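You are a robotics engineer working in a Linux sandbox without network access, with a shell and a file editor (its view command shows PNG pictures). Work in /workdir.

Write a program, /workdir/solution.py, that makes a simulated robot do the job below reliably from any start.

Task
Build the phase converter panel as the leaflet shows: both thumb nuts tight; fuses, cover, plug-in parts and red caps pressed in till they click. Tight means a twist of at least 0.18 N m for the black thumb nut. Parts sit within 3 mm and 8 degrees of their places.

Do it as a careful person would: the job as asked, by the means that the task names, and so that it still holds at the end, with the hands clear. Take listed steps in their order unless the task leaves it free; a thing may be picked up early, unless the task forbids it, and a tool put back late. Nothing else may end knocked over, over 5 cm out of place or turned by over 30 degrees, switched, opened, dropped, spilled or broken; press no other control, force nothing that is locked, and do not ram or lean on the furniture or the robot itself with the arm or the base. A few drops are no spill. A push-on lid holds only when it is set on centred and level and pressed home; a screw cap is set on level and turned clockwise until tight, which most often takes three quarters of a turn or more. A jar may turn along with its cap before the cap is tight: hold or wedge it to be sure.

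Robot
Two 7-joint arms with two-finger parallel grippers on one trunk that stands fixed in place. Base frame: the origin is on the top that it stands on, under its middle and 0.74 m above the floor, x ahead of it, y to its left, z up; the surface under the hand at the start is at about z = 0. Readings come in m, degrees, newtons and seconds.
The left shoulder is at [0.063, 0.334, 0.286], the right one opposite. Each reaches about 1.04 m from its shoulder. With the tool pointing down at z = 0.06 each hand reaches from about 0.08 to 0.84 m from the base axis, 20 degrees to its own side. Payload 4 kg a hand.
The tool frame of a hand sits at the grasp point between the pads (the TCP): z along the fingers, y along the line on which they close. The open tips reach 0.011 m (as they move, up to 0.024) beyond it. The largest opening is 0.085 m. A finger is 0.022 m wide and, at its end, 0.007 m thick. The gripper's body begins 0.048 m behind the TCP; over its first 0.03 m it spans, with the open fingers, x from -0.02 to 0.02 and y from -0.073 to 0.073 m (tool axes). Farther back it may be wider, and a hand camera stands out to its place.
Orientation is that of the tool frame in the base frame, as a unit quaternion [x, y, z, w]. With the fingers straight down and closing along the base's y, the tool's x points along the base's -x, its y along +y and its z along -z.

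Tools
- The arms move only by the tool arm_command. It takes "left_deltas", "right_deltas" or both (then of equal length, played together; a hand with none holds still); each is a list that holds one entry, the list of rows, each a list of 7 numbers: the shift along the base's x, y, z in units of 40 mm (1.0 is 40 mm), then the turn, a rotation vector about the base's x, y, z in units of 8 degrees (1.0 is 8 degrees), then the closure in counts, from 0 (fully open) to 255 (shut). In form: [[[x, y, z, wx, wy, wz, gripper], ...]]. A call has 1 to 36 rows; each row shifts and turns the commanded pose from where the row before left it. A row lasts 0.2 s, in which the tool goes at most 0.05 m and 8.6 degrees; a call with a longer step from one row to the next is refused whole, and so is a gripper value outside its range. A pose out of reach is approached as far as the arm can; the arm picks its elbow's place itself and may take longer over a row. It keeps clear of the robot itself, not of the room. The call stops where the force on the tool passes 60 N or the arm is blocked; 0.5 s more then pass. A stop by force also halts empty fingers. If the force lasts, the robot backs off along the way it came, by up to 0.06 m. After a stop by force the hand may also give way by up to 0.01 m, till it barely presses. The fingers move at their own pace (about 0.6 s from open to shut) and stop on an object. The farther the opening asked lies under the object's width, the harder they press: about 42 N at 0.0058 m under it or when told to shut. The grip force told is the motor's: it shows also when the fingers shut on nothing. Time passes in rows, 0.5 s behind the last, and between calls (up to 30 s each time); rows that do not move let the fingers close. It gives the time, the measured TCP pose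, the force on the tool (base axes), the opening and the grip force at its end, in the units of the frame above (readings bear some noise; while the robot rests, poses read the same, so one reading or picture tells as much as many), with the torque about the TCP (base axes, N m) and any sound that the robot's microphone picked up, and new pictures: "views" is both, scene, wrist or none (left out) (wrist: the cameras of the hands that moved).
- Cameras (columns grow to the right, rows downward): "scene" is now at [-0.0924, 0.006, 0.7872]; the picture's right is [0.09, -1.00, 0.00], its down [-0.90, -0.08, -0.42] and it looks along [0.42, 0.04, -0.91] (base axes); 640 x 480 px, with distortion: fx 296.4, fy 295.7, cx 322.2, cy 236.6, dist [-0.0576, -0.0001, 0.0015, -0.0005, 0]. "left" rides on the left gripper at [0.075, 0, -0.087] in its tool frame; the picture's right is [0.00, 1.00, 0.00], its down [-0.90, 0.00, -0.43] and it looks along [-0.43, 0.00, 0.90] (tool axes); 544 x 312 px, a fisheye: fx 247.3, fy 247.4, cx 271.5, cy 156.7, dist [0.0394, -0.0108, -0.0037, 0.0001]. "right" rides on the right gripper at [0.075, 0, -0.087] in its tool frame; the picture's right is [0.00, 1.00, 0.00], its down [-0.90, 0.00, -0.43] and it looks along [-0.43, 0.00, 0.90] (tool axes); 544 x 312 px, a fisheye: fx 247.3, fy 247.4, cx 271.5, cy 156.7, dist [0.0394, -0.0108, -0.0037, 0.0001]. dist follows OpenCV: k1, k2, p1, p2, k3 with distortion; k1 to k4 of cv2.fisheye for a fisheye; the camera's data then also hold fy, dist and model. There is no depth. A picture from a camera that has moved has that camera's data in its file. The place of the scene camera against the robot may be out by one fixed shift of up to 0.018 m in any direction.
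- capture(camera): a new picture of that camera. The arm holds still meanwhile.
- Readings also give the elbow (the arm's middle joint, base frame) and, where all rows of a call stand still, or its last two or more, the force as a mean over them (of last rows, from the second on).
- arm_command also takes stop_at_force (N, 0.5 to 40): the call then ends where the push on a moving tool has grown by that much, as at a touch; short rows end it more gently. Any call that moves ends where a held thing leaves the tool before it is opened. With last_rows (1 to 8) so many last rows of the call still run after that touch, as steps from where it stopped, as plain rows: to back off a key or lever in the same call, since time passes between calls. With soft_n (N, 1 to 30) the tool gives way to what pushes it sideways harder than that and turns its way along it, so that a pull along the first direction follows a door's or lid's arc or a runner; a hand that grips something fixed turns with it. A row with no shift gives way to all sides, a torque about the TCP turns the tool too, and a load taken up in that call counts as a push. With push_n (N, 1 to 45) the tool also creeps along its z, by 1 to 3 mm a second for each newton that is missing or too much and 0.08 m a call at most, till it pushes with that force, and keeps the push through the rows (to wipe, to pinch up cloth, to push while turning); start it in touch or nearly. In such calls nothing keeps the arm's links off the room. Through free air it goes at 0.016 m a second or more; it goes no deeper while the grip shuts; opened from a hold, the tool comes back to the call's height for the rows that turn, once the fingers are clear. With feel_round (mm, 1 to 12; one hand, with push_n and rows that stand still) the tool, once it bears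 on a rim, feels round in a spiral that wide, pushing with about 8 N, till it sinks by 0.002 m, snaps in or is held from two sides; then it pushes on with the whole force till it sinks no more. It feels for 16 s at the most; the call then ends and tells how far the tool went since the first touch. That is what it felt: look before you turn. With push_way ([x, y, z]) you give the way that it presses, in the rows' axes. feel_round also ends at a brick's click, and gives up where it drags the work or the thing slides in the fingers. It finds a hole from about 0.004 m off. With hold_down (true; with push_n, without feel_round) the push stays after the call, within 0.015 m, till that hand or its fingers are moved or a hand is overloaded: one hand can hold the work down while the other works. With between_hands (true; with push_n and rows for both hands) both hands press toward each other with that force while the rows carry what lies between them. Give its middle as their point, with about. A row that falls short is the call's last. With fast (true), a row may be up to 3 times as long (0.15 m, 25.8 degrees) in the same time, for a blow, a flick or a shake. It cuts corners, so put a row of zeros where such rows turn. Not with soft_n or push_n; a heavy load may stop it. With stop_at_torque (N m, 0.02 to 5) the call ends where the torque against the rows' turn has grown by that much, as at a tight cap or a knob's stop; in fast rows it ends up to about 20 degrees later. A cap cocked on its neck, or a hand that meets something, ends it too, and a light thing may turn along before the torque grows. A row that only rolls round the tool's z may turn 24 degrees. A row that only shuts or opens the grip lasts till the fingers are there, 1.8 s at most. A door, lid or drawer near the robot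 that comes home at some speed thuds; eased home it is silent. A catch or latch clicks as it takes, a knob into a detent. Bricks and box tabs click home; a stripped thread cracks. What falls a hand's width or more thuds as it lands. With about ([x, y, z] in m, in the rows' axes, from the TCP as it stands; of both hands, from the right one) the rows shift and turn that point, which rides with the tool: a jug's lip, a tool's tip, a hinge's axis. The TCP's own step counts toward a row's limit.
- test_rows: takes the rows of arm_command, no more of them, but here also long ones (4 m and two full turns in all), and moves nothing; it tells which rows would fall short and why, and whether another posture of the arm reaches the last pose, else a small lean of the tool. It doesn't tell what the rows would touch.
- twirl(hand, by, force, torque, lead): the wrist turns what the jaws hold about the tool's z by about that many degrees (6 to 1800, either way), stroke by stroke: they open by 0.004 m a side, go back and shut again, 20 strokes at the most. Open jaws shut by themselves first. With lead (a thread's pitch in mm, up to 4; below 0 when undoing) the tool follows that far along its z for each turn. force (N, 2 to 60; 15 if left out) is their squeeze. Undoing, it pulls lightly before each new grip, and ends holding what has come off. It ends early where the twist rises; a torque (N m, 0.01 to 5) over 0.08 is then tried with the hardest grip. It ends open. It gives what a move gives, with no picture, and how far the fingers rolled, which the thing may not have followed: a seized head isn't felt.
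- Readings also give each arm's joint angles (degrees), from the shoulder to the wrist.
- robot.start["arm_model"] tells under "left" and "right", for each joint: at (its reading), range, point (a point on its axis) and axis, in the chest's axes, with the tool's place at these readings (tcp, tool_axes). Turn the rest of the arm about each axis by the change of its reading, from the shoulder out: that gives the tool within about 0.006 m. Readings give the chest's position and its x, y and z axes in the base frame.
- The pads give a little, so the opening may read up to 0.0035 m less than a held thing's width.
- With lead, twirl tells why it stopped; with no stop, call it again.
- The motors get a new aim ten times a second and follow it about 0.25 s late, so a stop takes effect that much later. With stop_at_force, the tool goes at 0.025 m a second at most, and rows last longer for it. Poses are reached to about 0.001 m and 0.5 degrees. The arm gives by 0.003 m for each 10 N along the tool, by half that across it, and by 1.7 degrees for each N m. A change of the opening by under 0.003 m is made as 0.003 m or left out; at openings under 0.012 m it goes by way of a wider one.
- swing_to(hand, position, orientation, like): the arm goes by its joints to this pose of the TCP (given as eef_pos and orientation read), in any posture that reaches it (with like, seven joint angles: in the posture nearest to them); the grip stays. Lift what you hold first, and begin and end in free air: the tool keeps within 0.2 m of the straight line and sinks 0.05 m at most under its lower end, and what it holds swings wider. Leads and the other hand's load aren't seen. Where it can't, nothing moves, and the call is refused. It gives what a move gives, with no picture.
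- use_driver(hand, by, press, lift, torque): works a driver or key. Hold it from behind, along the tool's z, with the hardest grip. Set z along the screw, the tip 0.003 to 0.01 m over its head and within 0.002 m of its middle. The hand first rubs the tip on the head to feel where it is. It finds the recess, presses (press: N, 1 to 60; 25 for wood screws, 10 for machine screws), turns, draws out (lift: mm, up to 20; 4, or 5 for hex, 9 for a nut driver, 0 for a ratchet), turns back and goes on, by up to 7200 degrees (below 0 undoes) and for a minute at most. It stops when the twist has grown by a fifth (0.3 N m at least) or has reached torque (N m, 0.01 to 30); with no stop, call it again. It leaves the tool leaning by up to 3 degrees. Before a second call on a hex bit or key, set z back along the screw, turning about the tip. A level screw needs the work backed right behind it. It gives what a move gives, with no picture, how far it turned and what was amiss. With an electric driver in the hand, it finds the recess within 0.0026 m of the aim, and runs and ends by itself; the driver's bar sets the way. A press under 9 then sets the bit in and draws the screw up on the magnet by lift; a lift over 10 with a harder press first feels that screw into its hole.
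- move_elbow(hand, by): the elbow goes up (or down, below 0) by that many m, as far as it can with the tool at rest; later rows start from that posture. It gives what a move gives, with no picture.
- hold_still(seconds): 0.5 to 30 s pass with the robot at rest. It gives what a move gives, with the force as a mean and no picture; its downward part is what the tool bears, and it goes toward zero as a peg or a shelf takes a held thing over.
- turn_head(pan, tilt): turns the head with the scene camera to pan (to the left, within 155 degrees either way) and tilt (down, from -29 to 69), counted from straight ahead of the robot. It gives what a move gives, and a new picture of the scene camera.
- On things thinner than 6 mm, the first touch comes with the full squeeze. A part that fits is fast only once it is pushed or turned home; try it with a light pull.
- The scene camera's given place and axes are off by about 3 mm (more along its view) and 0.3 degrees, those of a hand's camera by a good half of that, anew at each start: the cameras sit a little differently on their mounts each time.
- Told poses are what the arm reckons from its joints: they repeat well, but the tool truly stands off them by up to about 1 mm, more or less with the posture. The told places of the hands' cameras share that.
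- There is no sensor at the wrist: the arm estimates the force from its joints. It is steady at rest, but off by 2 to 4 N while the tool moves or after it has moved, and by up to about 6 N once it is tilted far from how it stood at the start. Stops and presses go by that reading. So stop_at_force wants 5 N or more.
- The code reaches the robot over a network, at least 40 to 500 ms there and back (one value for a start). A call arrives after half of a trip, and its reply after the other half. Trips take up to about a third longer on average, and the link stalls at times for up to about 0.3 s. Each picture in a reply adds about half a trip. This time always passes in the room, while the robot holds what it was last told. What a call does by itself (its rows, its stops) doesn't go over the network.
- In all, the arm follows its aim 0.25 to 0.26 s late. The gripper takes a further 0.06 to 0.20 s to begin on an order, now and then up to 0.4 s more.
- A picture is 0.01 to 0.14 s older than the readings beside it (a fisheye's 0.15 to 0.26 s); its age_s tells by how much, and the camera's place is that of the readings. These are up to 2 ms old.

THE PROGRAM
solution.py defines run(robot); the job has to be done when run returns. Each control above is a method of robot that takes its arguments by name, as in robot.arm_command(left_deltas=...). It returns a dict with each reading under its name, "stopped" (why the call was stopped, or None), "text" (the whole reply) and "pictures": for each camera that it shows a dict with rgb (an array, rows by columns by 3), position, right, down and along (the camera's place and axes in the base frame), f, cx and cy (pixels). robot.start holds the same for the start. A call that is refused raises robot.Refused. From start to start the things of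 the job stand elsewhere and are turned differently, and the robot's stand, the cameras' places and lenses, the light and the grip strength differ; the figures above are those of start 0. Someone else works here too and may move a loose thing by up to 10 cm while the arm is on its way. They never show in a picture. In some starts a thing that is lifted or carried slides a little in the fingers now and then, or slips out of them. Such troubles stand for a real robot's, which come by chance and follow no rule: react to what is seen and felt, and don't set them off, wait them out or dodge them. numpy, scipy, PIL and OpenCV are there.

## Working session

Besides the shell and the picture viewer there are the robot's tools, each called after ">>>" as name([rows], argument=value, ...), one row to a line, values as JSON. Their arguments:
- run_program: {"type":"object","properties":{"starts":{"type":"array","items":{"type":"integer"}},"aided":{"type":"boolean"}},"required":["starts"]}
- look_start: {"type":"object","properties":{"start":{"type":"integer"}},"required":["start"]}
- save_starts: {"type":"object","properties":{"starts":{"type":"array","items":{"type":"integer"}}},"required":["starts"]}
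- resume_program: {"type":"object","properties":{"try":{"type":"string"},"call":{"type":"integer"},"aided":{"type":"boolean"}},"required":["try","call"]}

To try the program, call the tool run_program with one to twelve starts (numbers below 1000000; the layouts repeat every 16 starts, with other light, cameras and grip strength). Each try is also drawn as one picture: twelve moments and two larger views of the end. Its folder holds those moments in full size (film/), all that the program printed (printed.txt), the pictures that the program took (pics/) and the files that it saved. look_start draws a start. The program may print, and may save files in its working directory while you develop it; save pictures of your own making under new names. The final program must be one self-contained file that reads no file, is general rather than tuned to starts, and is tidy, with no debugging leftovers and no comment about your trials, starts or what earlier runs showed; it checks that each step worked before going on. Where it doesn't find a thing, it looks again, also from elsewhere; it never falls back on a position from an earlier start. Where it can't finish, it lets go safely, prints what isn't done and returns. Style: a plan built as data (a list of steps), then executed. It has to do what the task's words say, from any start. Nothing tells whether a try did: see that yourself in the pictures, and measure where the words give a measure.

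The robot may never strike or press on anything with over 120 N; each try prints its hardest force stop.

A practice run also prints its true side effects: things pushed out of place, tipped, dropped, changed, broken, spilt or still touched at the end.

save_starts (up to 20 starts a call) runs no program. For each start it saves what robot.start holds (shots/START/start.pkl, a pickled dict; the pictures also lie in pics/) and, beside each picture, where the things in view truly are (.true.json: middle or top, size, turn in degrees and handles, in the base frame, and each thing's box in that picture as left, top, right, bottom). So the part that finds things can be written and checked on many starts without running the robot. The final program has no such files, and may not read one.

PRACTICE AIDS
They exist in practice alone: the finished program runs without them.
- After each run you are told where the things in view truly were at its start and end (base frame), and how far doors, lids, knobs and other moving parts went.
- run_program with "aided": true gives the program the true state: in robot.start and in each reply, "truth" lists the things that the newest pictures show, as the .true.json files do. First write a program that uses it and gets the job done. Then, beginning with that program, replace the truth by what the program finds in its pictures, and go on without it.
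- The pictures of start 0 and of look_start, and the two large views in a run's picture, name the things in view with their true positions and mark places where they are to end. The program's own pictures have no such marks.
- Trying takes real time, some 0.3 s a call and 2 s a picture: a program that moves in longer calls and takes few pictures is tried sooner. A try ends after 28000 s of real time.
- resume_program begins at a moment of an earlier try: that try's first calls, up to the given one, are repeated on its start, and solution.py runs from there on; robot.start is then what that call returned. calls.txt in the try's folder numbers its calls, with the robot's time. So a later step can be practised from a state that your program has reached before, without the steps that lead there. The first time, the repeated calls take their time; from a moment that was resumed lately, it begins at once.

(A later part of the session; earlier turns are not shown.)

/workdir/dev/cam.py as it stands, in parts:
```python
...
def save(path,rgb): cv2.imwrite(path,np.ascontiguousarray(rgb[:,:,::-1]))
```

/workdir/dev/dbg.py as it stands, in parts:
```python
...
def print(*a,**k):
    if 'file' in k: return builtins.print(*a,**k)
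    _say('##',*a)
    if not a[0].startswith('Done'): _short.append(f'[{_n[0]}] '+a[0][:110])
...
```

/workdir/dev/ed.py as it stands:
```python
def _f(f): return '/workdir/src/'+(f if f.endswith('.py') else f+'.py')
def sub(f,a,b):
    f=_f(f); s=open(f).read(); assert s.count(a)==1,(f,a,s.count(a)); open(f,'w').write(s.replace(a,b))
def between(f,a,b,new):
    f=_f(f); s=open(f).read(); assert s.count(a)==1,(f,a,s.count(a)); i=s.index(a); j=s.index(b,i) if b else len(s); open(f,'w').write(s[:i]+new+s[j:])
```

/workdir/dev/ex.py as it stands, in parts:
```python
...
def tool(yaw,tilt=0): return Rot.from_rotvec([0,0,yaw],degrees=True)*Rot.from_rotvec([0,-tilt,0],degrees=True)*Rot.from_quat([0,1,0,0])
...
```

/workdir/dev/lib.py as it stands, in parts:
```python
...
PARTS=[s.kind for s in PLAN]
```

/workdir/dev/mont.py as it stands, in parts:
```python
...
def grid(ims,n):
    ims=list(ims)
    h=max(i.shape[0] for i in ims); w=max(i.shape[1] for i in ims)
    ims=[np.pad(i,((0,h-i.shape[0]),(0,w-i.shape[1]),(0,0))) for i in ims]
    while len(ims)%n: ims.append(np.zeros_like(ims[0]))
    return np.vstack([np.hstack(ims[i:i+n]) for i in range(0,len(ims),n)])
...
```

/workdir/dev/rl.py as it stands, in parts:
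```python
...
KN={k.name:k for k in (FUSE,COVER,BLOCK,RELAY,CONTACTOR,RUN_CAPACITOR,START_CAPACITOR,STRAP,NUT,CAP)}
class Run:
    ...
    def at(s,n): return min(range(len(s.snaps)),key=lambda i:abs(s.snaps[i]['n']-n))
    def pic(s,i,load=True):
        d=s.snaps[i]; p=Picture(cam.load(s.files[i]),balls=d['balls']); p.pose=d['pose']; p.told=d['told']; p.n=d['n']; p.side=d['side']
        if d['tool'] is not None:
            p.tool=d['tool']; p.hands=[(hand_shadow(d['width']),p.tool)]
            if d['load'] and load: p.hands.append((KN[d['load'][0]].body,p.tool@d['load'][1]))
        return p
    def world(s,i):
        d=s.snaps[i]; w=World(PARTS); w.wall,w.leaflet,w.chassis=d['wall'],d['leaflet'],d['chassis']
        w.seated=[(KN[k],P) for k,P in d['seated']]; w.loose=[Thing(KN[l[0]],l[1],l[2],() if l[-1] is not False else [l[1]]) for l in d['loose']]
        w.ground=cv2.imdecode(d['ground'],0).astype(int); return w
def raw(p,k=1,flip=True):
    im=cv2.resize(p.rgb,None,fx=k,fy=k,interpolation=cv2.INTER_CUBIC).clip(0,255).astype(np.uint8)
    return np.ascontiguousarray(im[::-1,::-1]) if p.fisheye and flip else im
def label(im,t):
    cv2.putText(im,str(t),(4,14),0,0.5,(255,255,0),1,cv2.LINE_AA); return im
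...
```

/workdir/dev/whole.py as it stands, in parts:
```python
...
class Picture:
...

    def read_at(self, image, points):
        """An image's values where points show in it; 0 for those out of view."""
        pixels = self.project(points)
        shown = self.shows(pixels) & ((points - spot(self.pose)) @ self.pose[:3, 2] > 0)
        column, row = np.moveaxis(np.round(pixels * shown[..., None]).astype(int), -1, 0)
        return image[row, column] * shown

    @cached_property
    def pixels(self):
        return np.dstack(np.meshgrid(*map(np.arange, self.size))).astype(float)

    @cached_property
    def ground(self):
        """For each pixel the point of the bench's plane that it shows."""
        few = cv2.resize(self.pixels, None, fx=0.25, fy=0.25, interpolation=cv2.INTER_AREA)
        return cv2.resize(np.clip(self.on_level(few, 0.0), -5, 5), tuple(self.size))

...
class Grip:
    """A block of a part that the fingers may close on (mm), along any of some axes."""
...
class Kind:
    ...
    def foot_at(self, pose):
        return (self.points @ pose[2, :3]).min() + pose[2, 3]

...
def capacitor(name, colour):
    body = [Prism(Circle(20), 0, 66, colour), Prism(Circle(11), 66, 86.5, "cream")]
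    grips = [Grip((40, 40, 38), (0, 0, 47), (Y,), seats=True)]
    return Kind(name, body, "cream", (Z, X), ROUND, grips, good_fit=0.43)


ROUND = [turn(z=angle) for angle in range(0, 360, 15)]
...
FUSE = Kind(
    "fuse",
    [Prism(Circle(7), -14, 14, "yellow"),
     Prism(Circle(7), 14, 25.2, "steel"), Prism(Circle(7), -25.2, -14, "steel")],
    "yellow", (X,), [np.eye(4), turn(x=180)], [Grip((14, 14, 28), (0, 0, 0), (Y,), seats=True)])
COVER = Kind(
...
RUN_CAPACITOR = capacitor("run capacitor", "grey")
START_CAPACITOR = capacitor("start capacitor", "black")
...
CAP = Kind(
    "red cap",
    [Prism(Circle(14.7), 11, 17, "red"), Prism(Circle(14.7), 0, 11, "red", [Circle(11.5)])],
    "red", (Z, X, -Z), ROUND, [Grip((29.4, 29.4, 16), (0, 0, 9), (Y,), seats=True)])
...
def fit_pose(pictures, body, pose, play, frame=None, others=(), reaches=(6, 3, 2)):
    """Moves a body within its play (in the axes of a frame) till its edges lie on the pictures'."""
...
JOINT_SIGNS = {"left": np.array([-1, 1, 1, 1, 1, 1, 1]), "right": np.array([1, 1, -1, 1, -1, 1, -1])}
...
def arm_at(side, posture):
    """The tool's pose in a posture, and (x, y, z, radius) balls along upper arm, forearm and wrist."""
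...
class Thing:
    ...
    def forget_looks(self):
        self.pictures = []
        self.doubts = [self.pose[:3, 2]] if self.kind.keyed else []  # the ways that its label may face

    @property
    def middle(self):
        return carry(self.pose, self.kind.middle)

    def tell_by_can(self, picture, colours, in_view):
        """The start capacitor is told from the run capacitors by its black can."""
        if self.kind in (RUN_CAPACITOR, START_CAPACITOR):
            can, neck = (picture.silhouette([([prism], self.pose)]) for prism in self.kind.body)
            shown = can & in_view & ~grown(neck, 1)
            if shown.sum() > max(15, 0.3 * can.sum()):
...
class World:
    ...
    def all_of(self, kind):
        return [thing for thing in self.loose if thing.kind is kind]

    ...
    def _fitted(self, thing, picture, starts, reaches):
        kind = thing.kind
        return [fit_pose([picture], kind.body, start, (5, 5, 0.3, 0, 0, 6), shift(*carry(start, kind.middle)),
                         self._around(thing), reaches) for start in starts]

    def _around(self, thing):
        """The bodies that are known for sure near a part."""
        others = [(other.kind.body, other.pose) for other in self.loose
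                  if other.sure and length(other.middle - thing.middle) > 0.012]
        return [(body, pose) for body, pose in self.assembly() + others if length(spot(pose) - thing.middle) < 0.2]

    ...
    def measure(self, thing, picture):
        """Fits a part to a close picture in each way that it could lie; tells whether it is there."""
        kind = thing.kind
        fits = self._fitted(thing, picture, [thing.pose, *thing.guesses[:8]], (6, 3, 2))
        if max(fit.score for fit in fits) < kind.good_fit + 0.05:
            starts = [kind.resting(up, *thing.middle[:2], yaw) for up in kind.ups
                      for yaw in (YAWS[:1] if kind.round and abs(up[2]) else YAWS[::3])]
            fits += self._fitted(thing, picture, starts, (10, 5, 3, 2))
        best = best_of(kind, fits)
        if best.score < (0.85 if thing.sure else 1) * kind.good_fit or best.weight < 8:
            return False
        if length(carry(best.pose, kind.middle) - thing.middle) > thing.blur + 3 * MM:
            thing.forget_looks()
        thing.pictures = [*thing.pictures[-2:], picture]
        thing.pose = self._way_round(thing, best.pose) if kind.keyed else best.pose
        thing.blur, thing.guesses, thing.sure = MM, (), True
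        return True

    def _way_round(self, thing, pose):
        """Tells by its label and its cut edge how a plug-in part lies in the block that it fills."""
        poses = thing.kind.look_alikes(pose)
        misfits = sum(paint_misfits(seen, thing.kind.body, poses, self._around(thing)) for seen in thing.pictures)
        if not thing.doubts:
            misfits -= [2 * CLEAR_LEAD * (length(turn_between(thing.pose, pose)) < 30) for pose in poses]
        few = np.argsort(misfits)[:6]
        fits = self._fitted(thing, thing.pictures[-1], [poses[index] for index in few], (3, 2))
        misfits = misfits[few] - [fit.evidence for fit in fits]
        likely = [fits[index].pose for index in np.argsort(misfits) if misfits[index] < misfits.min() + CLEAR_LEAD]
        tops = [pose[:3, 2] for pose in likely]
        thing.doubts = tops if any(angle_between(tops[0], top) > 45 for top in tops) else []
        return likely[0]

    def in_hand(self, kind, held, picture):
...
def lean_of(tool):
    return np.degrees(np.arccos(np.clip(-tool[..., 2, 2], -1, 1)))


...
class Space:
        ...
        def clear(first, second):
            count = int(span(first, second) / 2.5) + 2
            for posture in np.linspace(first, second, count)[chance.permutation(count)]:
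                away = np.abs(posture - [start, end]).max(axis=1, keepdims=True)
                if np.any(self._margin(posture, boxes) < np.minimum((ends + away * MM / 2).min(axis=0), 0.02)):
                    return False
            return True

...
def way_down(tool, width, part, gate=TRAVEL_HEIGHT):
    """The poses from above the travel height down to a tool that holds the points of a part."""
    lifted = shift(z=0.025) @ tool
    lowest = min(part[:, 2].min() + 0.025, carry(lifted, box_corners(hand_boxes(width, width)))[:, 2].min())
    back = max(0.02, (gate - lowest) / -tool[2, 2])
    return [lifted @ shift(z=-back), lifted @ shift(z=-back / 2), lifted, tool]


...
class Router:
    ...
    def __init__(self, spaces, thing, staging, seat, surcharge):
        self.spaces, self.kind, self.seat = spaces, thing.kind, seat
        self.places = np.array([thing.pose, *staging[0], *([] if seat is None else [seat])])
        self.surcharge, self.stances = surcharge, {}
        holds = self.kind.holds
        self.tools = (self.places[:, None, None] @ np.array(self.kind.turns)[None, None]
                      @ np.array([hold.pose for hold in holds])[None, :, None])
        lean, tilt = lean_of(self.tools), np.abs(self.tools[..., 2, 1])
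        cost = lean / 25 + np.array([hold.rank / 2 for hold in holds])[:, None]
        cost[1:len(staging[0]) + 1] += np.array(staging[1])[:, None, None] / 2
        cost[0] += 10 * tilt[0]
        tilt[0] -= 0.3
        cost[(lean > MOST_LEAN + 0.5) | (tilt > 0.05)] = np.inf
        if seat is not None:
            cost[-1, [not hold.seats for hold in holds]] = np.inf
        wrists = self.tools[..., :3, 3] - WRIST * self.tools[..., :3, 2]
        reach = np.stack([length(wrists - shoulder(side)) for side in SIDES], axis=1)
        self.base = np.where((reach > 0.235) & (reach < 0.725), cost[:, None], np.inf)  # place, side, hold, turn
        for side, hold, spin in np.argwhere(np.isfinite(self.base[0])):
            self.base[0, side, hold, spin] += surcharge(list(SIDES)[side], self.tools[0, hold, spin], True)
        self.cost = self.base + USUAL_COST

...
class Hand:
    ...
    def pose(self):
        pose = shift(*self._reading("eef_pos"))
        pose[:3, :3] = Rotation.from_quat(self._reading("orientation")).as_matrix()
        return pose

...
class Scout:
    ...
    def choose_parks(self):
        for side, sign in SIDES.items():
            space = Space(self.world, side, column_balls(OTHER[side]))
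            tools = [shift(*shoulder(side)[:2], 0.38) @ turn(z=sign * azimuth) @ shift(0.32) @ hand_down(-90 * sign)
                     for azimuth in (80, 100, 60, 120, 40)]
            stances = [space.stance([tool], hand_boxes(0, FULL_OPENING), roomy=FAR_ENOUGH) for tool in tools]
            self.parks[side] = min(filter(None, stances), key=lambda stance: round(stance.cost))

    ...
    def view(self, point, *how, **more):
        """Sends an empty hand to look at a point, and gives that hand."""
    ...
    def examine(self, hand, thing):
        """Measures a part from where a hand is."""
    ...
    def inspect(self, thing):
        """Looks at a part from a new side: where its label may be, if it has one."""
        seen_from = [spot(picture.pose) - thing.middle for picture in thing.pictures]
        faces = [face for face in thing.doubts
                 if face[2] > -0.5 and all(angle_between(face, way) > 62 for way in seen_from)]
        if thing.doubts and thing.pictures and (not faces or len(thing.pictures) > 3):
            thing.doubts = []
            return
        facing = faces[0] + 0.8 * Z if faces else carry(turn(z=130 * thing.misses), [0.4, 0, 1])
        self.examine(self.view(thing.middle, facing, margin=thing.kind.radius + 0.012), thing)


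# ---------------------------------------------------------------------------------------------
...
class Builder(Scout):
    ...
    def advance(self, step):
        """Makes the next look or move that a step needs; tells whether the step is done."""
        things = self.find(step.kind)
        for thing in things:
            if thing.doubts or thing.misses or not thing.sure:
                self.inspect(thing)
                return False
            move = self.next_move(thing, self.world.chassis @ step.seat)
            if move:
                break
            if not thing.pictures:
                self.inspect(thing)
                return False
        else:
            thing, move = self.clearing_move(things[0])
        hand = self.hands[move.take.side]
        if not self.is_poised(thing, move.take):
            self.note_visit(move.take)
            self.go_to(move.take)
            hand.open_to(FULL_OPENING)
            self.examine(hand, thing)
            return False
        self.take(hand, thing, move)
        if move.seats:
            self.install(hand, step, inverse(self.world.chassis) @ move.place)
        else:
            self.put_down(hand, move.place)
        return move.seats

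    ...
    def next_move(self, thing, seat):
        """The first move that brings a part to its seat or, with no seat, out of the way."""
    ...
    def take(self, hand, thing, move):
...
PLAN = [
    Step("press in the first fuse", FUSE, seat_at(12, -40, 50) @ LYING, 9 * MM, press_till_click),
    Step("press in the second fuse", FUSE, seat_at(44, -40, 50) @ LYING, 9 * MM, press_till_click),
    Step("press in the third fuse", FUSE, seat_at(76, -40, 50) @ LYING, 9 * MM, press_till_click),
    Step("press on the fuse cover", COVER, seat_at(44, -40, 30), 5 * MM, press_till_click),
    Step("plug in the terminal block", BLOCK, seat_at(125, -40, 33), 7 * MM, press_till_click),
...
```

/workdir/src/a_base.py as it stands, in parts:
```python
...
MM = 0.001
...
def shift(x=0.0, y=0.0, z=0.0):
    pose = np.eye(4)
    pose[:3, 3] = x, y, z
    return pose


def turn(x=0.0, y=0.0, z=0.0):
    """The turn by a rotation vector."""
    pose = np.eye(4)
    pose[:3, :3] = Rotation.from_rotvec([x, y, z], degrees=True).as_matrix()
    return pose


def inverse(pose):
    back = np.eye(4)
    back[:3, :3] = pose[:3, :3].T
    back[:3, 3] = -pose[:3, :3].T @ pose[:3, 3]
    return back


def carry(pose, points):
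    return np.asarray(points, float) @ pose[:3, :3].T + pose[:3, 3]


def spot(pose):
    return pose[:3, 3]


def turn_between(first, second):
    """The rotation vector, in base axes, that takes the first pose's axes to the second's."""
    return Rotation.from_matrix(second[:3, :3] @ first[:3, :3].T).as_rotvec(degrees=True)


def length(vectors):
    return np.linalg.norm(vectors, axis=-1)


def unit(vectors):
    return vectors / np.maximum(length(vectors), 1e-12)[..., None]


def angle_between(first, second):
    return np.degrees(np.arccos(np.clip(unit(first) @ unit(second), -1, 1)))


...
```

```bash
cd /workdir; sed -n '/== plug in the contactor/,/GAVE UP/p' runs/022_start47/log.txt | grep -v "path \[" | cut -c1-175 | awk 'NR<=26'; echo ...; grep "GAVE UP" runs/022_start4[37]/log.txt | cut -c1-170; sed -n '/== plug in the contactor/,/GAVE UP/p' runs/022_start43/log.txt | grep -v "path \[" | cut -c1-175 | awk 'NR<=26'
```

```text
[624|1477] == plug in the contactor 1083s
[624|1477]  travel left [87,-140,151] lean 0 q [-87,31,0,95,0,54,-57] cost 8.0
[627|1481]   measure True white con [62,-126,21] up[1, 0, 0] z107 moved [-0.9,0.3,-0.2] best 0.90/80 of 15 doubts 2 [('white contac', '[1,-0,1]', 90)]
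[627|1481]  travel left [90,-126,151] lean 0 q [-86,30,0,98,0,52,-86] cost 10.5
[629|1484]   measure True white con [62,-126,21] up[1, 0, 0] z106 moved [-0.2,-0,-0.6] best 0.91/101 of 7 doubts 4 [('white contac', '[1,-0,1]', 90)]
[629|1484]  travel left [90,-126,150] lean 0 q [-86,30,0,98,0,52,-86] cost 10.3
[631|1486]   measure True white con [61,-126,20] up[1, 0, 0] z106 moved [-0.2,-0.2,-0.5] best 0.93/101 of 7 doubts 4 [('white contac', '[2,0,2]', 90)]
[631|1486]  travel left [90,-126,150] lean 0 q [-86,30,0,98,0,52,-86] cost 10.4
[633|1488]   measure True white con [61,-126,20] up[1, 0, 0] z106 moved [-0.2,-0,-0.4] best 0.94/101 of 7 doubts 5 [('white contac', '[2,0,2]', 90)]
[633|1488]  travel left [89,-126,149] lean 0 q [-86,30,0,98,0,52,-86] cost 10.4
[635|1490]   measure True white con [61,-126,20] up[1, 0, 0] z106 moved [-0.4,0.1,-0.3] best 0.96/101 of 7 doubts 5 [('white contac', '[2,0,2]', 90)]
[635|1490]  travel left [89,-126,149] lean 0 q [-86,30,0,98,0,52,-86] cost 10.4
[637|1492]   measure True white con [61,-126,19] up[1, 0, 0] z106 moved [-0.1,-0.1,-0.2] best 0.96/101 of 7 doubts 4 [('white contac', '[2,0,3]', 90)]
[637|1492]  travel left [89,-126,149] lean 0 q [-86,30,0,98,0,52,-86] cost 10.4
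[639|1494]   measure True white con [61,-126,19] up[1, 0, 0] z106 moved [-0.1,0.1,-0.2] best 0.97/101 of 7 doubts 4 [('white contac', '[2,0,3]', 90)]
[639|1494]  travel left [89,-126,148] lean 0 q [-86,30,0,98,0,52,-86] cost 10.4
[641|1496]   measure True white con [61,-126,19] up[1, 0, 0] z106 moved [-0.1,-0.1,-0.1] best 0.97/101 of 7 doubts 4 [('white contac', '[2,0,3]', 90)]
[641|1496]  travel left [89,-126,148] lean 0 q [-86,30,0,98,0,52,-86] cost 10.4
[643|1498]   measure True white con [61,-126,19] up[1, 0, 0] z106 moved [-0,0.1,-0.1] best 0.97/101 of 7 doubts 4 [('white contac', '[2,0,3]', 90)]
[643|1498]  travel left [89,-126,148] lean 0 q [-86,30,0,98,0,52,-86] cost 10.4
[645|1500]   measure True white con [61,-126,19] up[1, 0, 0] z106 moved [-0,0,-0.1] best 0.97/101 of 7 doubts 3 [('white contac', '[2,0,3]', 90)]
[645|1500]  travel left [89,-126,148] lean 0 q [-86,30,0,98,0,52,-86] cost 10.4
[647|1502]   measure True white con [60,-126,19] up[1, 0, 0] z106 moved [-0,0,-0.1] best 0.97/101 of 7 doubts 5 [('white contac', '[3,0,3]', 90)]
[647|1502]  travel left [89,-126,148] lean 0 q [-86,30,0,98,0,52,-86] cost 10.4
[649|1504]   measure True white con [60,-126,19] up[1, 0, 0] z106 moved [-0,-0,-0] best 0.97/101 of 7 doubts 3 [('white contac', '[3,0,3]', 90)]
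[649|1504]  travel left [89,-126,148] lean 0 q [-86,30,0,98,0,52,-86] cost 10.4
...
runs/022_start43/log.txt:[132|365] ## GAVE UP press in the third fuse no hand can get at the fuse
runs/022_start43/log.txt:[849|2242] ## GAVE UP plug in the terminal block the green terminal block is not to be found
runs/022_start43/log.txt:[1076|2556] ## GAVE UP plug in the contactor no way was found with the white contactor
runs/022_start43/log.txt:[1322|3253] ## GAVE UP stand the first run capacitor in its ring the run capacitor does not go into its place
runs/022_start43/log.txt:[1611|3977] ## GAVE UP stand the second run capacitor in its ring the run capacitor does not go into its place
runs/022_start43/log.txt:[2502|6462] ## GAVE UP lay the strap over the capacitors the clamp strap is not to be found
runs/022_start43/log.txt:[2913|7616] ## GAVE UP press on the first red cap no hand can get at the red cap
runs/022_start43/log.txt:[3000|8095] ## GAVE UP press on the second red cap no hand can get at the red cap
runs/022_start43/log.txt:[3167|8681] ## GAVE UP press on the third red cap no hand can get at the red cap
runs/022_start47/log.txt:[320|801] ## GAVE UP press in the third fuse no hand can get at the fuse
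runs/022_start47/log.txt:[765|1617] ## GAVE UP plug in the contactor no way was found with the white contactor
runs/022_start47/log.txt:[841|1785] ## GAVE UP stand the second run capacitor in its ring no hand can get at the run capacitor
runs/022_start47/log.txt:[1584|3303] ## GAVE UP press on the second red cap the red cap is not fast in its place
runs/022_start47/log.txt:[2994|7248] ## GAVE UP press on the third red cap the red cap is not to be found
[932|2413] == plug in the contactor 1693s
[932|2413]  travel right [555,-457,151] lean 0 q [-14,36,0,87,0,58,76] cost 8.3
[938|2423]   measure True white con [555,-428,22] up[1, 0, 0] z-49 moved [-0.1,0.6,-0.2] best 0.95/79 of 15 doubts 3 [('white contac', '[0,-1,0]', 90)]
[938|2423]  travel right [555,-457,151] lean 0 q [-14,36,0,87,0,58,76] cost 7.8
[940|2425]   measure True white con [555,-428,21] up[1, 0, 0] z-49 moved [-0,0.2,-0.3] best 0.95/80 of 7 doubts 2 [('white contac', '[0,-1,1]', 90)]
[940|2425]  travel right [555,-456,150] lean 0 q [-14,36,0,87,0,58,76] cost 7.7
[942|2427]   measure True white con [555,-428,21] up[1, 0, 0] z-48 moved [0.1,0.3,-0.2] best 0.98/79 of 7 doubts 2 [('white contac', '[0,-1,1]', 90)]
[942|2427]  travel right [555,-456,150] lean 0 q [-14,36,0,87,0,58,76] cost 7.8
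[944|2429]   measure True white con [555,-428,21] up[1, 0, 0] z-49 moved [-0,0.1,-0.2] best 0.98/79 of 7 doubts 2 [('white contac', '[0,-1,1]', 90)]
[944|2429]  travel right [555,-456,150] lean 0 q [-14,36,0,87,0,58,76] cost 7.8
[946|2431]   measure True white con [555,-428,21] up[1, 0, 0] z-48 moved [-0,0,-0.1] best 0.98/79 of 7 doubts 2 [('white contac', '[0,-1,1]', 90)]
[946|2431]  travel right [555,-456,150] lean 0 q [-14,36,0,87,0,58,76] cost 7.8
[948|2433]   measure True white con [555,-428,21] up[1, 0, 0] z-48 moved [-0,0.1,-0.1] best 0.98/79 of 7 doubts 2 [('white contac', '[0,-1,1]', 90)]
[948|2433]  travel right [555,-456,150] lean 0 q [-14,36,0,87,0,58,76] cost 7.8
[950|2435]   measure True white con [555,-428,20] up[1, 0, 0] z-48 moved [0,0,-0.1] best 0.98/79 of 7 doubts 2 [('white contac', '[0,-1,2]', 90)]
[950|2435]  travel right [555,-456,150] lean 0 q [-14,36,0,87,0,58,76] cost 7.8
[952|2437]   measure True white con [555,-428,20] up[1, 0, 0] z-48 moved [-0,0,-0.1] best 0.99/79 of 7 doubts 2 [('white contac', '[0,-1,2]', 90)]
[952|2437]  travel right [555,-456,150] lean 0 q [-14,36,0,87,0,58,76] cost 7.8
[954|2439]   measure True white con [555,-428,20] up[1, 0, 0] z-48 moved [-0,0,-0.1] best 0.99/79 of 7 doubts 2 [('white contac', '[0,-1,2]', 90)]
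[954|2439]  travel right [555,-456,150] lean 0 q [-14,36,0,87,0,58,76] cost 7.8
[956|2441]   measure True white con [555,-428,20] up[1, 0, 0] z-48 moved [-0,0,-0.1] best 0.98/79 of 7 doubts 2 [('white contac', '[0,-1,2]', 90)]
[956|2441]  travel right [555,-456,149] lean 0 q [-14,36,0,87,0,58,76] cost 7.8
[958|2443]   measure True white con [555,-428,20] up[1, 0, 0] z-48 moved [-0,0,-0] best 0.99/79 of 7 doubts 2 [('white contac', '[0,-1,2]', 90)]
[958|2443]  travel right [555,-456,149] lean 0 q [-14,36,0,87,0,58,76] cost 7.8
[960|2444]   measure True white con [555,-428,20] up[1, 0, 0] z-48 moved [0,0,-0] best 0.99/79 of 7 doubts 2 [('white contac', '[0,-1,2]', 90)]
[960|2444]  travel right [555,-456,149] lean 0 q [-14,36,0,87,0,58,76] cost 7.8
```

```bash
cd /workdir; f(){ awk -F'[[|]' -v a=$2 -v b=$3 '$2>=a && $2<=b' runs/022_start$1/log.txt | grep -v "path \[" | cut -c1-${4:-165}; }; f 35 39 44; f 35 126 136; echo; f 35 183 215 | head -30; echo; f 35 1900 1925
```

```text
[39|122] ## DROP fuse [116,48,161]
[39|122] ## Trying again: the fuse slipped out of the fingers.
[39|122]  search [344,-100,161]
[39|122]  travel left [360,-90,190] lean 22 q [-42,38,0,79,-22,72,116] cost 7.3
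[42|126]   see +fuse [310,-158,7] up[1, 0, 0] z-22
[42|126]  plan fuse None 2.2s
[42|126]  travel left [335,-172,136] lean 0 q [-61,44,0,73,0,63,-31] cost 6.8
[44|138]   measure True fuse [309,-158,7] up[1, 0, 0] z-22 moved [-1.1,-0.6,0] best 0.87/33 of 5 doubts 0 [('cartridge fu', '[1,0,-0]', 55)]
[44|138]  plan fuse None 2.2s
[44|138]  plan fuse ('left', 0, '2.5', 'seat') 0.1s
[44|138]  travel left [357,-315,126] lean 0 q [-65,70,0,19,-0,91,31] cost 2.5
[126|308]   in hand 0.78 0.91/85 d[-0.6,0.6,-0.5] r[0.3,0,0.2]
[129|315]    ! arm_command stopped in row 4 (right hand): TOUCH None 
[129|315]   down True d[0.1,-0.8,4.3] r[-0.1,-0.1,0] F -2.8
[132|318]  plan fuse None 2.2s
[132|318] ## Trying again: no hand can get at the fuse.
[132|318]  plan fuse None 2.2s
[132|318]  travel right [335,-172,136] lean 0 q [30,16,0,124,0,39,60] cost 7.2
[136|336]   measure True fuse [310,-158,7] up[1, 0, 0] z-21 moved [-0.7,0,-0] best 0.88/33 of 1 doubts 0 [('cartridge fu', '[0,-0,-0]', 55)]
[136|336]  plan fuse None 2.1s
[136|336] ## Trying again: no hand can get at the fuse.
[136|336]  plan fuse None 2.3s
[136|336]  travel right [334,-172,136] lean 0 q [30,16,0,125,0,39,60] cost 5.8

[183|436] ## DROP fuse cover [-66,77,193]
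[183|436] ## Trying again: the fuse cover slipped out of the fingers.
[183|436]  search [377,82,193]
[183|436]  travel right [368,66,190] lean 22 q [50,20,0,110,8,28,-16] cost 7.4
[186|441]   see ?fuse cove [491,12,24] up[0, 0, 1] z0 | +start cap [489,157,43] up[0, 0, 1] z-127
[186|441]  travel right [338,41,205] lean 0 q [53,26,0,92,0,62,23] cost 6.2
[188|445]  travel right [259,41,205] lean 0 q [62,21,0,100,0,59,-88] cost 6.7
[190|452]  travel right [298,-27,205] lean 0 q [52,17,0,106,0,57,142] cost 7.5
[193|466]   see -thumb nut [507,-1,8] up[0, 0, 1] z-167 | +red cap [422,6,8] up[0, 0, 1] z-90
[193|466]   see ~fuse cove [482,19,24] up[0, 0, 1] z0
[193|466]   see -red cap [442,5,8] up[0, 0, 1] z-60 | ~fuse cove [498,32,24] up[0, 0, 1] z0
[193|466] ## ONCHASSIS fuse cover 0.18/398 [40,120,144] tilt 21 []
[193|466]  travel right [522,18,153] lean 0 q [37,44,0,70,0,66,67] cost 6.3
[195|473]   measure False fuse cove [498,32,24] up[0, 0, 1] z0 moved [0,0,0] best 0.22/167 of 69 doubts 0 []
[195|473]  travel right [484,57,153] lean 0 q [42,43,0,71,0,65,-78] cost 6.2
[197|483]   see ?fuse cove [470,33,50] up[1, 0, 0] z180
[197|483]   measure False fuse cove [498,32,24] up[0, 0, 1] z0 moved [0,0,0] best 0.33/181 of 69 doubts 0 []
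[197|483]  travel right [499,33,179] lean 0 q [40,41,0,70,0,69,40] cost 5.9
[199|492]   measure False fuse cove [470,33,50] up[1, 0, 0] z180 moved [0,0,0] best 0.29/145 of 73 doubts 0 []
[199|492]  travel right [456,57,179] lean 0 q [44,39,0,74,0,67,-76] cost 6.0
[201|500]   measure False fuse cove [470,33,50] up[1, 0, 0] z180 moved [0,0,0] best 0.33/155 of 73 doubts 0 []
[201|500]  search [460,35,0]
[201|500]  travel right [460,16,190] lean 22 q [30,29,0,96,26,47,-77] cost 7.3
[203|504]  search [350,35,0]
[203|504]  travel right [350,16,190] lean 22 q [38,19,0,113,28,38,-72] cost 7.3
[205|507]  search [480,-75,0]
[205|507]  travel right [471,-91,190] lean 22 q [21,20,0,111,25,34,-57] cost 7.3
[207|509]  search [340,-65,0]
[207|509]  travel right [331,-81,190] lean 22 q [35,6,-0,131,22,25,-43] cost 7.4
[209|512]   see ?thumb nut [572,-530,8] up[0, 0, 1] z0

[1900|4709]   see -thumb nut [82,-563,8] up[0, 0, 1] z0
[1900|4709]  search [75,-560,0]
[1900|4709]  travel right [94,-560,190] lean 22 q [-57,8,-0,128,-22,58,137] cost 7.7
[1902|4714]  search [215,-570,0]
[1902|4714]  travel right [234,-570,190] lean 22 q [-40,19,0,112,-15,67,148] cost 7.3
[1904|4717]   see ?thumb nut [499,-141,8] up[0, 0, 1] z0
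[1904|4717]  search [260,-75,0]
[1904|4717]  travel right [251,-59,190] lean 22 q [70,21,0,108,-18,66,140] cost 7.9
[1907|4724]   see -thumb nut [499,-141,8] up[0, 0, 1] z0
[1907|4724]  search [500,-145,0]
[1907|4724]  travel right [491,-129,190] lean 22 q [39,31,0,92,-25,63,111] cost 7.4
[1909|4727]  search [350,-30,0]
[1909|4727]  travel right [341,-14,190] lean 22 q [62,30,0,94,-20,70,131] cost 7.3
[1911|4730]  search [325,80,0]
[1911|4730]  travel right [309,89,190] lean 22 q [73,33,0,88,-24,66,114] cost 7.3
[1913|4733]  search [675,-275,0]
[1913|4733]  travel right [628,-302,183] lean 0 q [3,41,0,70,0,69,153] cost 8.9
[1917|4741]  search [220,50,0]
[1917|4741]  travel right [211,66,190] lean 22 q [79,34,0,87,-14,77,145] cost 7.7
[1920|4748]  search [270,185,0]
[1920|4748]  travel right [261,201,190] lean 22 q [77,54,0,47,-15,96,138] cost 7.4
[1922|4752]  search [350,-110,0]
[1922|4752]  travel right [350,-91,190] lean 22 q [51,28,0,96,-14,73,147] cost 7.5
[1924|4756]  search [285,360,0]
[1924|4756]  travel right [276,344,190] lean 22 q [75,45,0,64,-7,49,18] cost 8.0
```

```bash
cd /workdir/dev; python - <<'EOF'
from rl import *
ims=[]
for st,c in ((35,132),(35,190),(35,2028),(35,3516),(40,69),(40,182),(40,697),(43,47),(43,256),(43,1648),(47,68),(47,833)):
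    R=Run(22,st); i=R.at(c); p=R.pic(i); ims.append(label(cv2.resize(raw(p),None,fx=.75,fy=.75),f'{st}/{R.snaps[i]["n"]}'))
save('/workdir/pics/a.png',grid(ims,3))
EOF
```

```text
(no output)
```

View /workdir/pics/a.png

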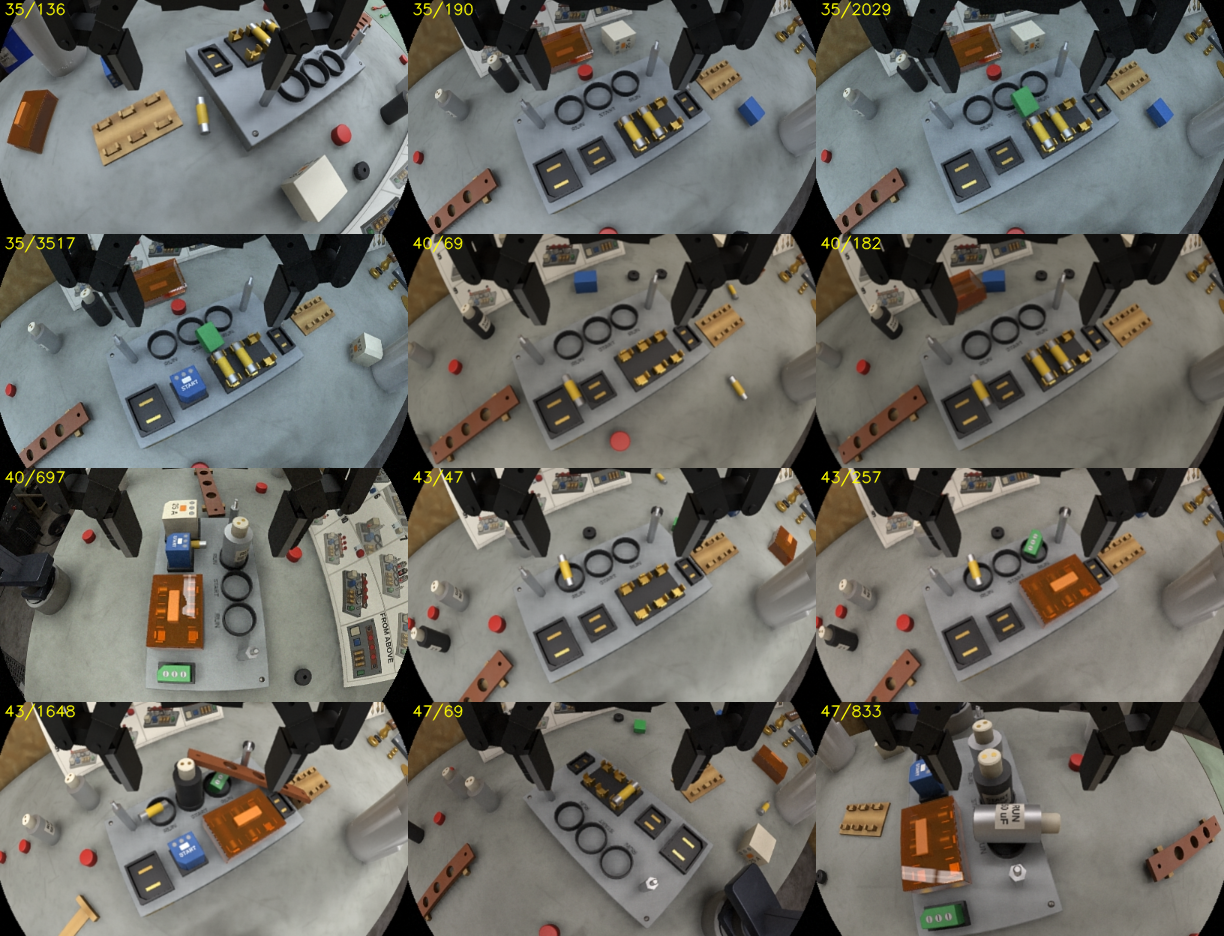

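```bash
cd /workdir/dev; python - <<'EOF'
from ed import *
# inspection always ends
sub('h_world','''        self.pictures = []
        self.doubts = [self.pose[:3, 2]] if self.kind.keyed else []  # the ways that its label may face
''','''        self.pictures = []
        self.tried = []  # the sides from which it has been looked at, or was meant to be
        self.doubts = [self.pose[:3, 2]] if self.kind.keyed else []  # the ways that its label may face

    def open_doubts(self):
        """Those of the doubts that another look might clear."""
        return [face for face in self.doubts
                if face[2] > -0.5 and all(angle_between(face, side) > 62 for side in self.tried)]

    def needs_look(self):
        return self.misses or not self.sure or self.open_doubts() or (self.doubts and not self.pictures)
''')
sub('h_world','''        thing.pictures = [*thing.pictures[-2:], picture]
''','''        thing.pictures = [*thing.pictures[-2:], picture]
        thing.tried.append(spot(picture.pose) - thing.middle)
''')
sub('h_world','''        return likely[0]
''','''        if thing.doubts and not thing.open_doubts():
            return min(likely, key=lambda pose: length(turn_between(thing.pose, pose)))
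        return likely[0]
''')
between('l_scout','        seen_from = [spot','        facing = faces[0]','''        faces = thing.open_doubts()
''')
sub('l_scout','''        self.examine(self.view(thing.middle, facing, margin=thing.kind.radius + 0.012), thing)
''','''        self.examine(self.view(thing.middle, facing, margin=thing.kind.radius + 0.012), thing)
        thing.tried += faces[:1]
''')
sub('m_builder','if thing.doubts or thing.misses or not thing.sure:','if thing.needs_look():')
# no drift in height
sub('d_models','''    @cached_property
    def holds(self):''','''    def settled(self, pose):
        """The pose without the error in its height, if it is close to a floor."""
        error = min((self.foot_at(pose) - floor for floor in self.floors), key=abs)
        return shift(z=-error) @ pose if abs(error) < 3 * MM else pose

    @cached_property
    def holds(self):''')
sub('h_world','''        return [fit_pose([picture], kind.body, start, (5, 5, 0.3, 0, 0, 6), shift(*carry(start, kind.middle)),
                         self._around(thing), reaches) for start in starts]''','''        return [fit_pose([picture], kind.body, start, (5, 5, 0.3, 0, 0, 6), shift(*carry(start, kind.middle)),
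                         self._around(thing), reaches) for start in map(kind.settled, starts)]''')
# more grips
sub('d_models','''    "yellow", (X,), [np.eye(4), turn(x=180)], [Grip((14, 14, 28), (0, 0, 0), (Y,), seats=True)])''','''    "yellow", (X,), ROUND + [turn(x=180) @ spin for spin in ROUND],
    [Grip((14, 14, 28), (0, 0, 0), (Y,), seats=True), Grip((14, 14, 14), (0, 0, 18), (Y,), rank=4),
     Grip((14, 14, 50.4), (0, 0, 0), (Z,), rank=4)])''')
sub('d_models','''    grips = [Grip((40, 40, 38), (0, 0, 47), (Y,), seats=True)]''','''    grips = [Grip((40, 40, 38), (0, 0, 47), (Y,), seats=True), Grip((22, 22, 16), (0, 0, 78), (Y,), rank=8)]''')
# slanted parts
sub('j_routes','''    lifted = shift(z=0.025) @ tool
''','''    lifted = shift(*0.025 * unit(Z - tool[2, 1] * tool[:3, 1])) @ tool
''')
sub('j_routes','''        tilt[0] -= 0.3
''','''        tilt[0] = 0
''')
EOF
python - <<'EOF'
from rl import *
import time
print({k.name:len(k.holds) for k in KN.values()})
class FakeRobot:
    Refused=Exception
def builder(R,i):
    d=R.snaps[i]; st={}
    for s,q in d['postures'].items():
        T=arm_at(s,q)[0]; st.update({s+'_eef_pos':spot(T),s+'_orientation':Rotation.from_matrix(T[:3,:3]).as_quat(),s+'_joint angles':q*JOINT_SIGNS[s],s+'_width':.085,s+'_wrist_force':[0,0,0]})
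    r=FakeRobot(); r.start=st; b=Builder(r,PARTS); b.world=R.world(i); b.choose_parks(); return b
import inspect
for st,c,k,step in ((35,138,FUSE,2),(40,147,FUSE,2),(43,128,FUSE,2),(47,312,FUSE,2),(40,874,START_CAPACITOR,8),(47,835,RUN_CAPACITOR,9),(35,4134,CAP,15),(43,3165,CAP,15),(35,24,FUSE,0)):
    R=Run(22,st); b=builder(R,R.at(c))
    for t in b.world.all_of(k):
        t0=time.time(); m=b.next_move(t,b.world.chassis@PLAN[step].seat)
        print(st,k.name,np.round(carry(inverse(b.world.chassis),t.middle)/MM),np.round(t.middle/MM),m and (m.take.side,round(lean_of(m.take.way[-1])),round(m.hold.width/MM),m.seats,round(m.take.cost,1)),round(time.time()-t0,1))
EOF
cat >> rl.py <<'EOF'
class FakeRobot:
    Refused=Exception
def builder(R,i):
    d=R.snaps[i]; st={}
    for s,q in d['postures'].items():
        T=arm_at(s,q)[0]; st.update({s+'_eef_pos':spot(T),s+'_orientation':Rotation.from_matrix(T[:3,:3]).as_quat(),s+'_joint angles':q*JOINT_SIGNS[s],s+'_width':.085,s+'_wrist_force':[0,0,0]})
    r=FakeRobot(); r.start=st; b=Builder(r,PARTS); b.world=R.world(i); b.choose_parks(); return b
EOF
```

```text
{'fuse': 54, 'fuse cover': 128, 'green terminal block': 280, 'blue relay': 280, 'white contactor': 280, 'run capacitor': 54, 'start capacitor': 54, 'clamp strap': 76, 'thumb nut': 46, 'red cap': 46}
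35 fuse [175.  15.   7.] [ 310. -158.    7.] ('left', 3, 50, False, np.float64(1.3)) 6.4
40 fuse [-79. -24.  38.] [297.  78.  38.] None 38.6
43 fuse [-52.  55.  45.] [307. -10.  45.] ('left', 8, 14, False, np.float64(4.0)) 7.4
47 fuse [ 318. -493.    7.] [ 675. -316.    7.] ('right', 15, 50, False, np.float64(0.8)) 6.2
40 start capacitor [ 74. -33.  20.] [290. -75.  20.] None 10.4
47 run capacitor [27. 75. 20.] [249. 158.  20.] None 11.4
35 red cap [-68.   2.  40.] [300.  85.  40.] None 32.9
43 red cap [-66. -11.  45.] [241.   4.  45.] None 15.5
```

```bash
cd /workdir && wc -l src/*.py && cat mk.sh && ls runs | tail -20
```

```text
   104 src/a_base.py
   170 src/b_camera.py
   158 src/c_solids.py
   253 src/d_models.py
   161 src/e_fit.py
   103 src/f_kinematics.py
   130 src/g_find.py
   351 src/h_world.py
   155 src/i_space.py
   152 src/j_routes.py
   193 src/k_rig.py
   217 src/l_scout.py
   332 src/m_builder.py
    40 src/n_plan.py
  2519 total
#!/bin/bash
cd /workdir; cat src/*.py "$@" > solution.py; python -c "import ast;ast.parse(open('solution.py').read())"
016_start3
017_start19
017_start2
017_start8
018_start8
019_start2
020_start17
020_start22
020_start26
020_start28
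021_start32
021_start33
021_start36
021_start37
021_start39
021_start44
022_start35
022_start40
022_start43
022_start47
```

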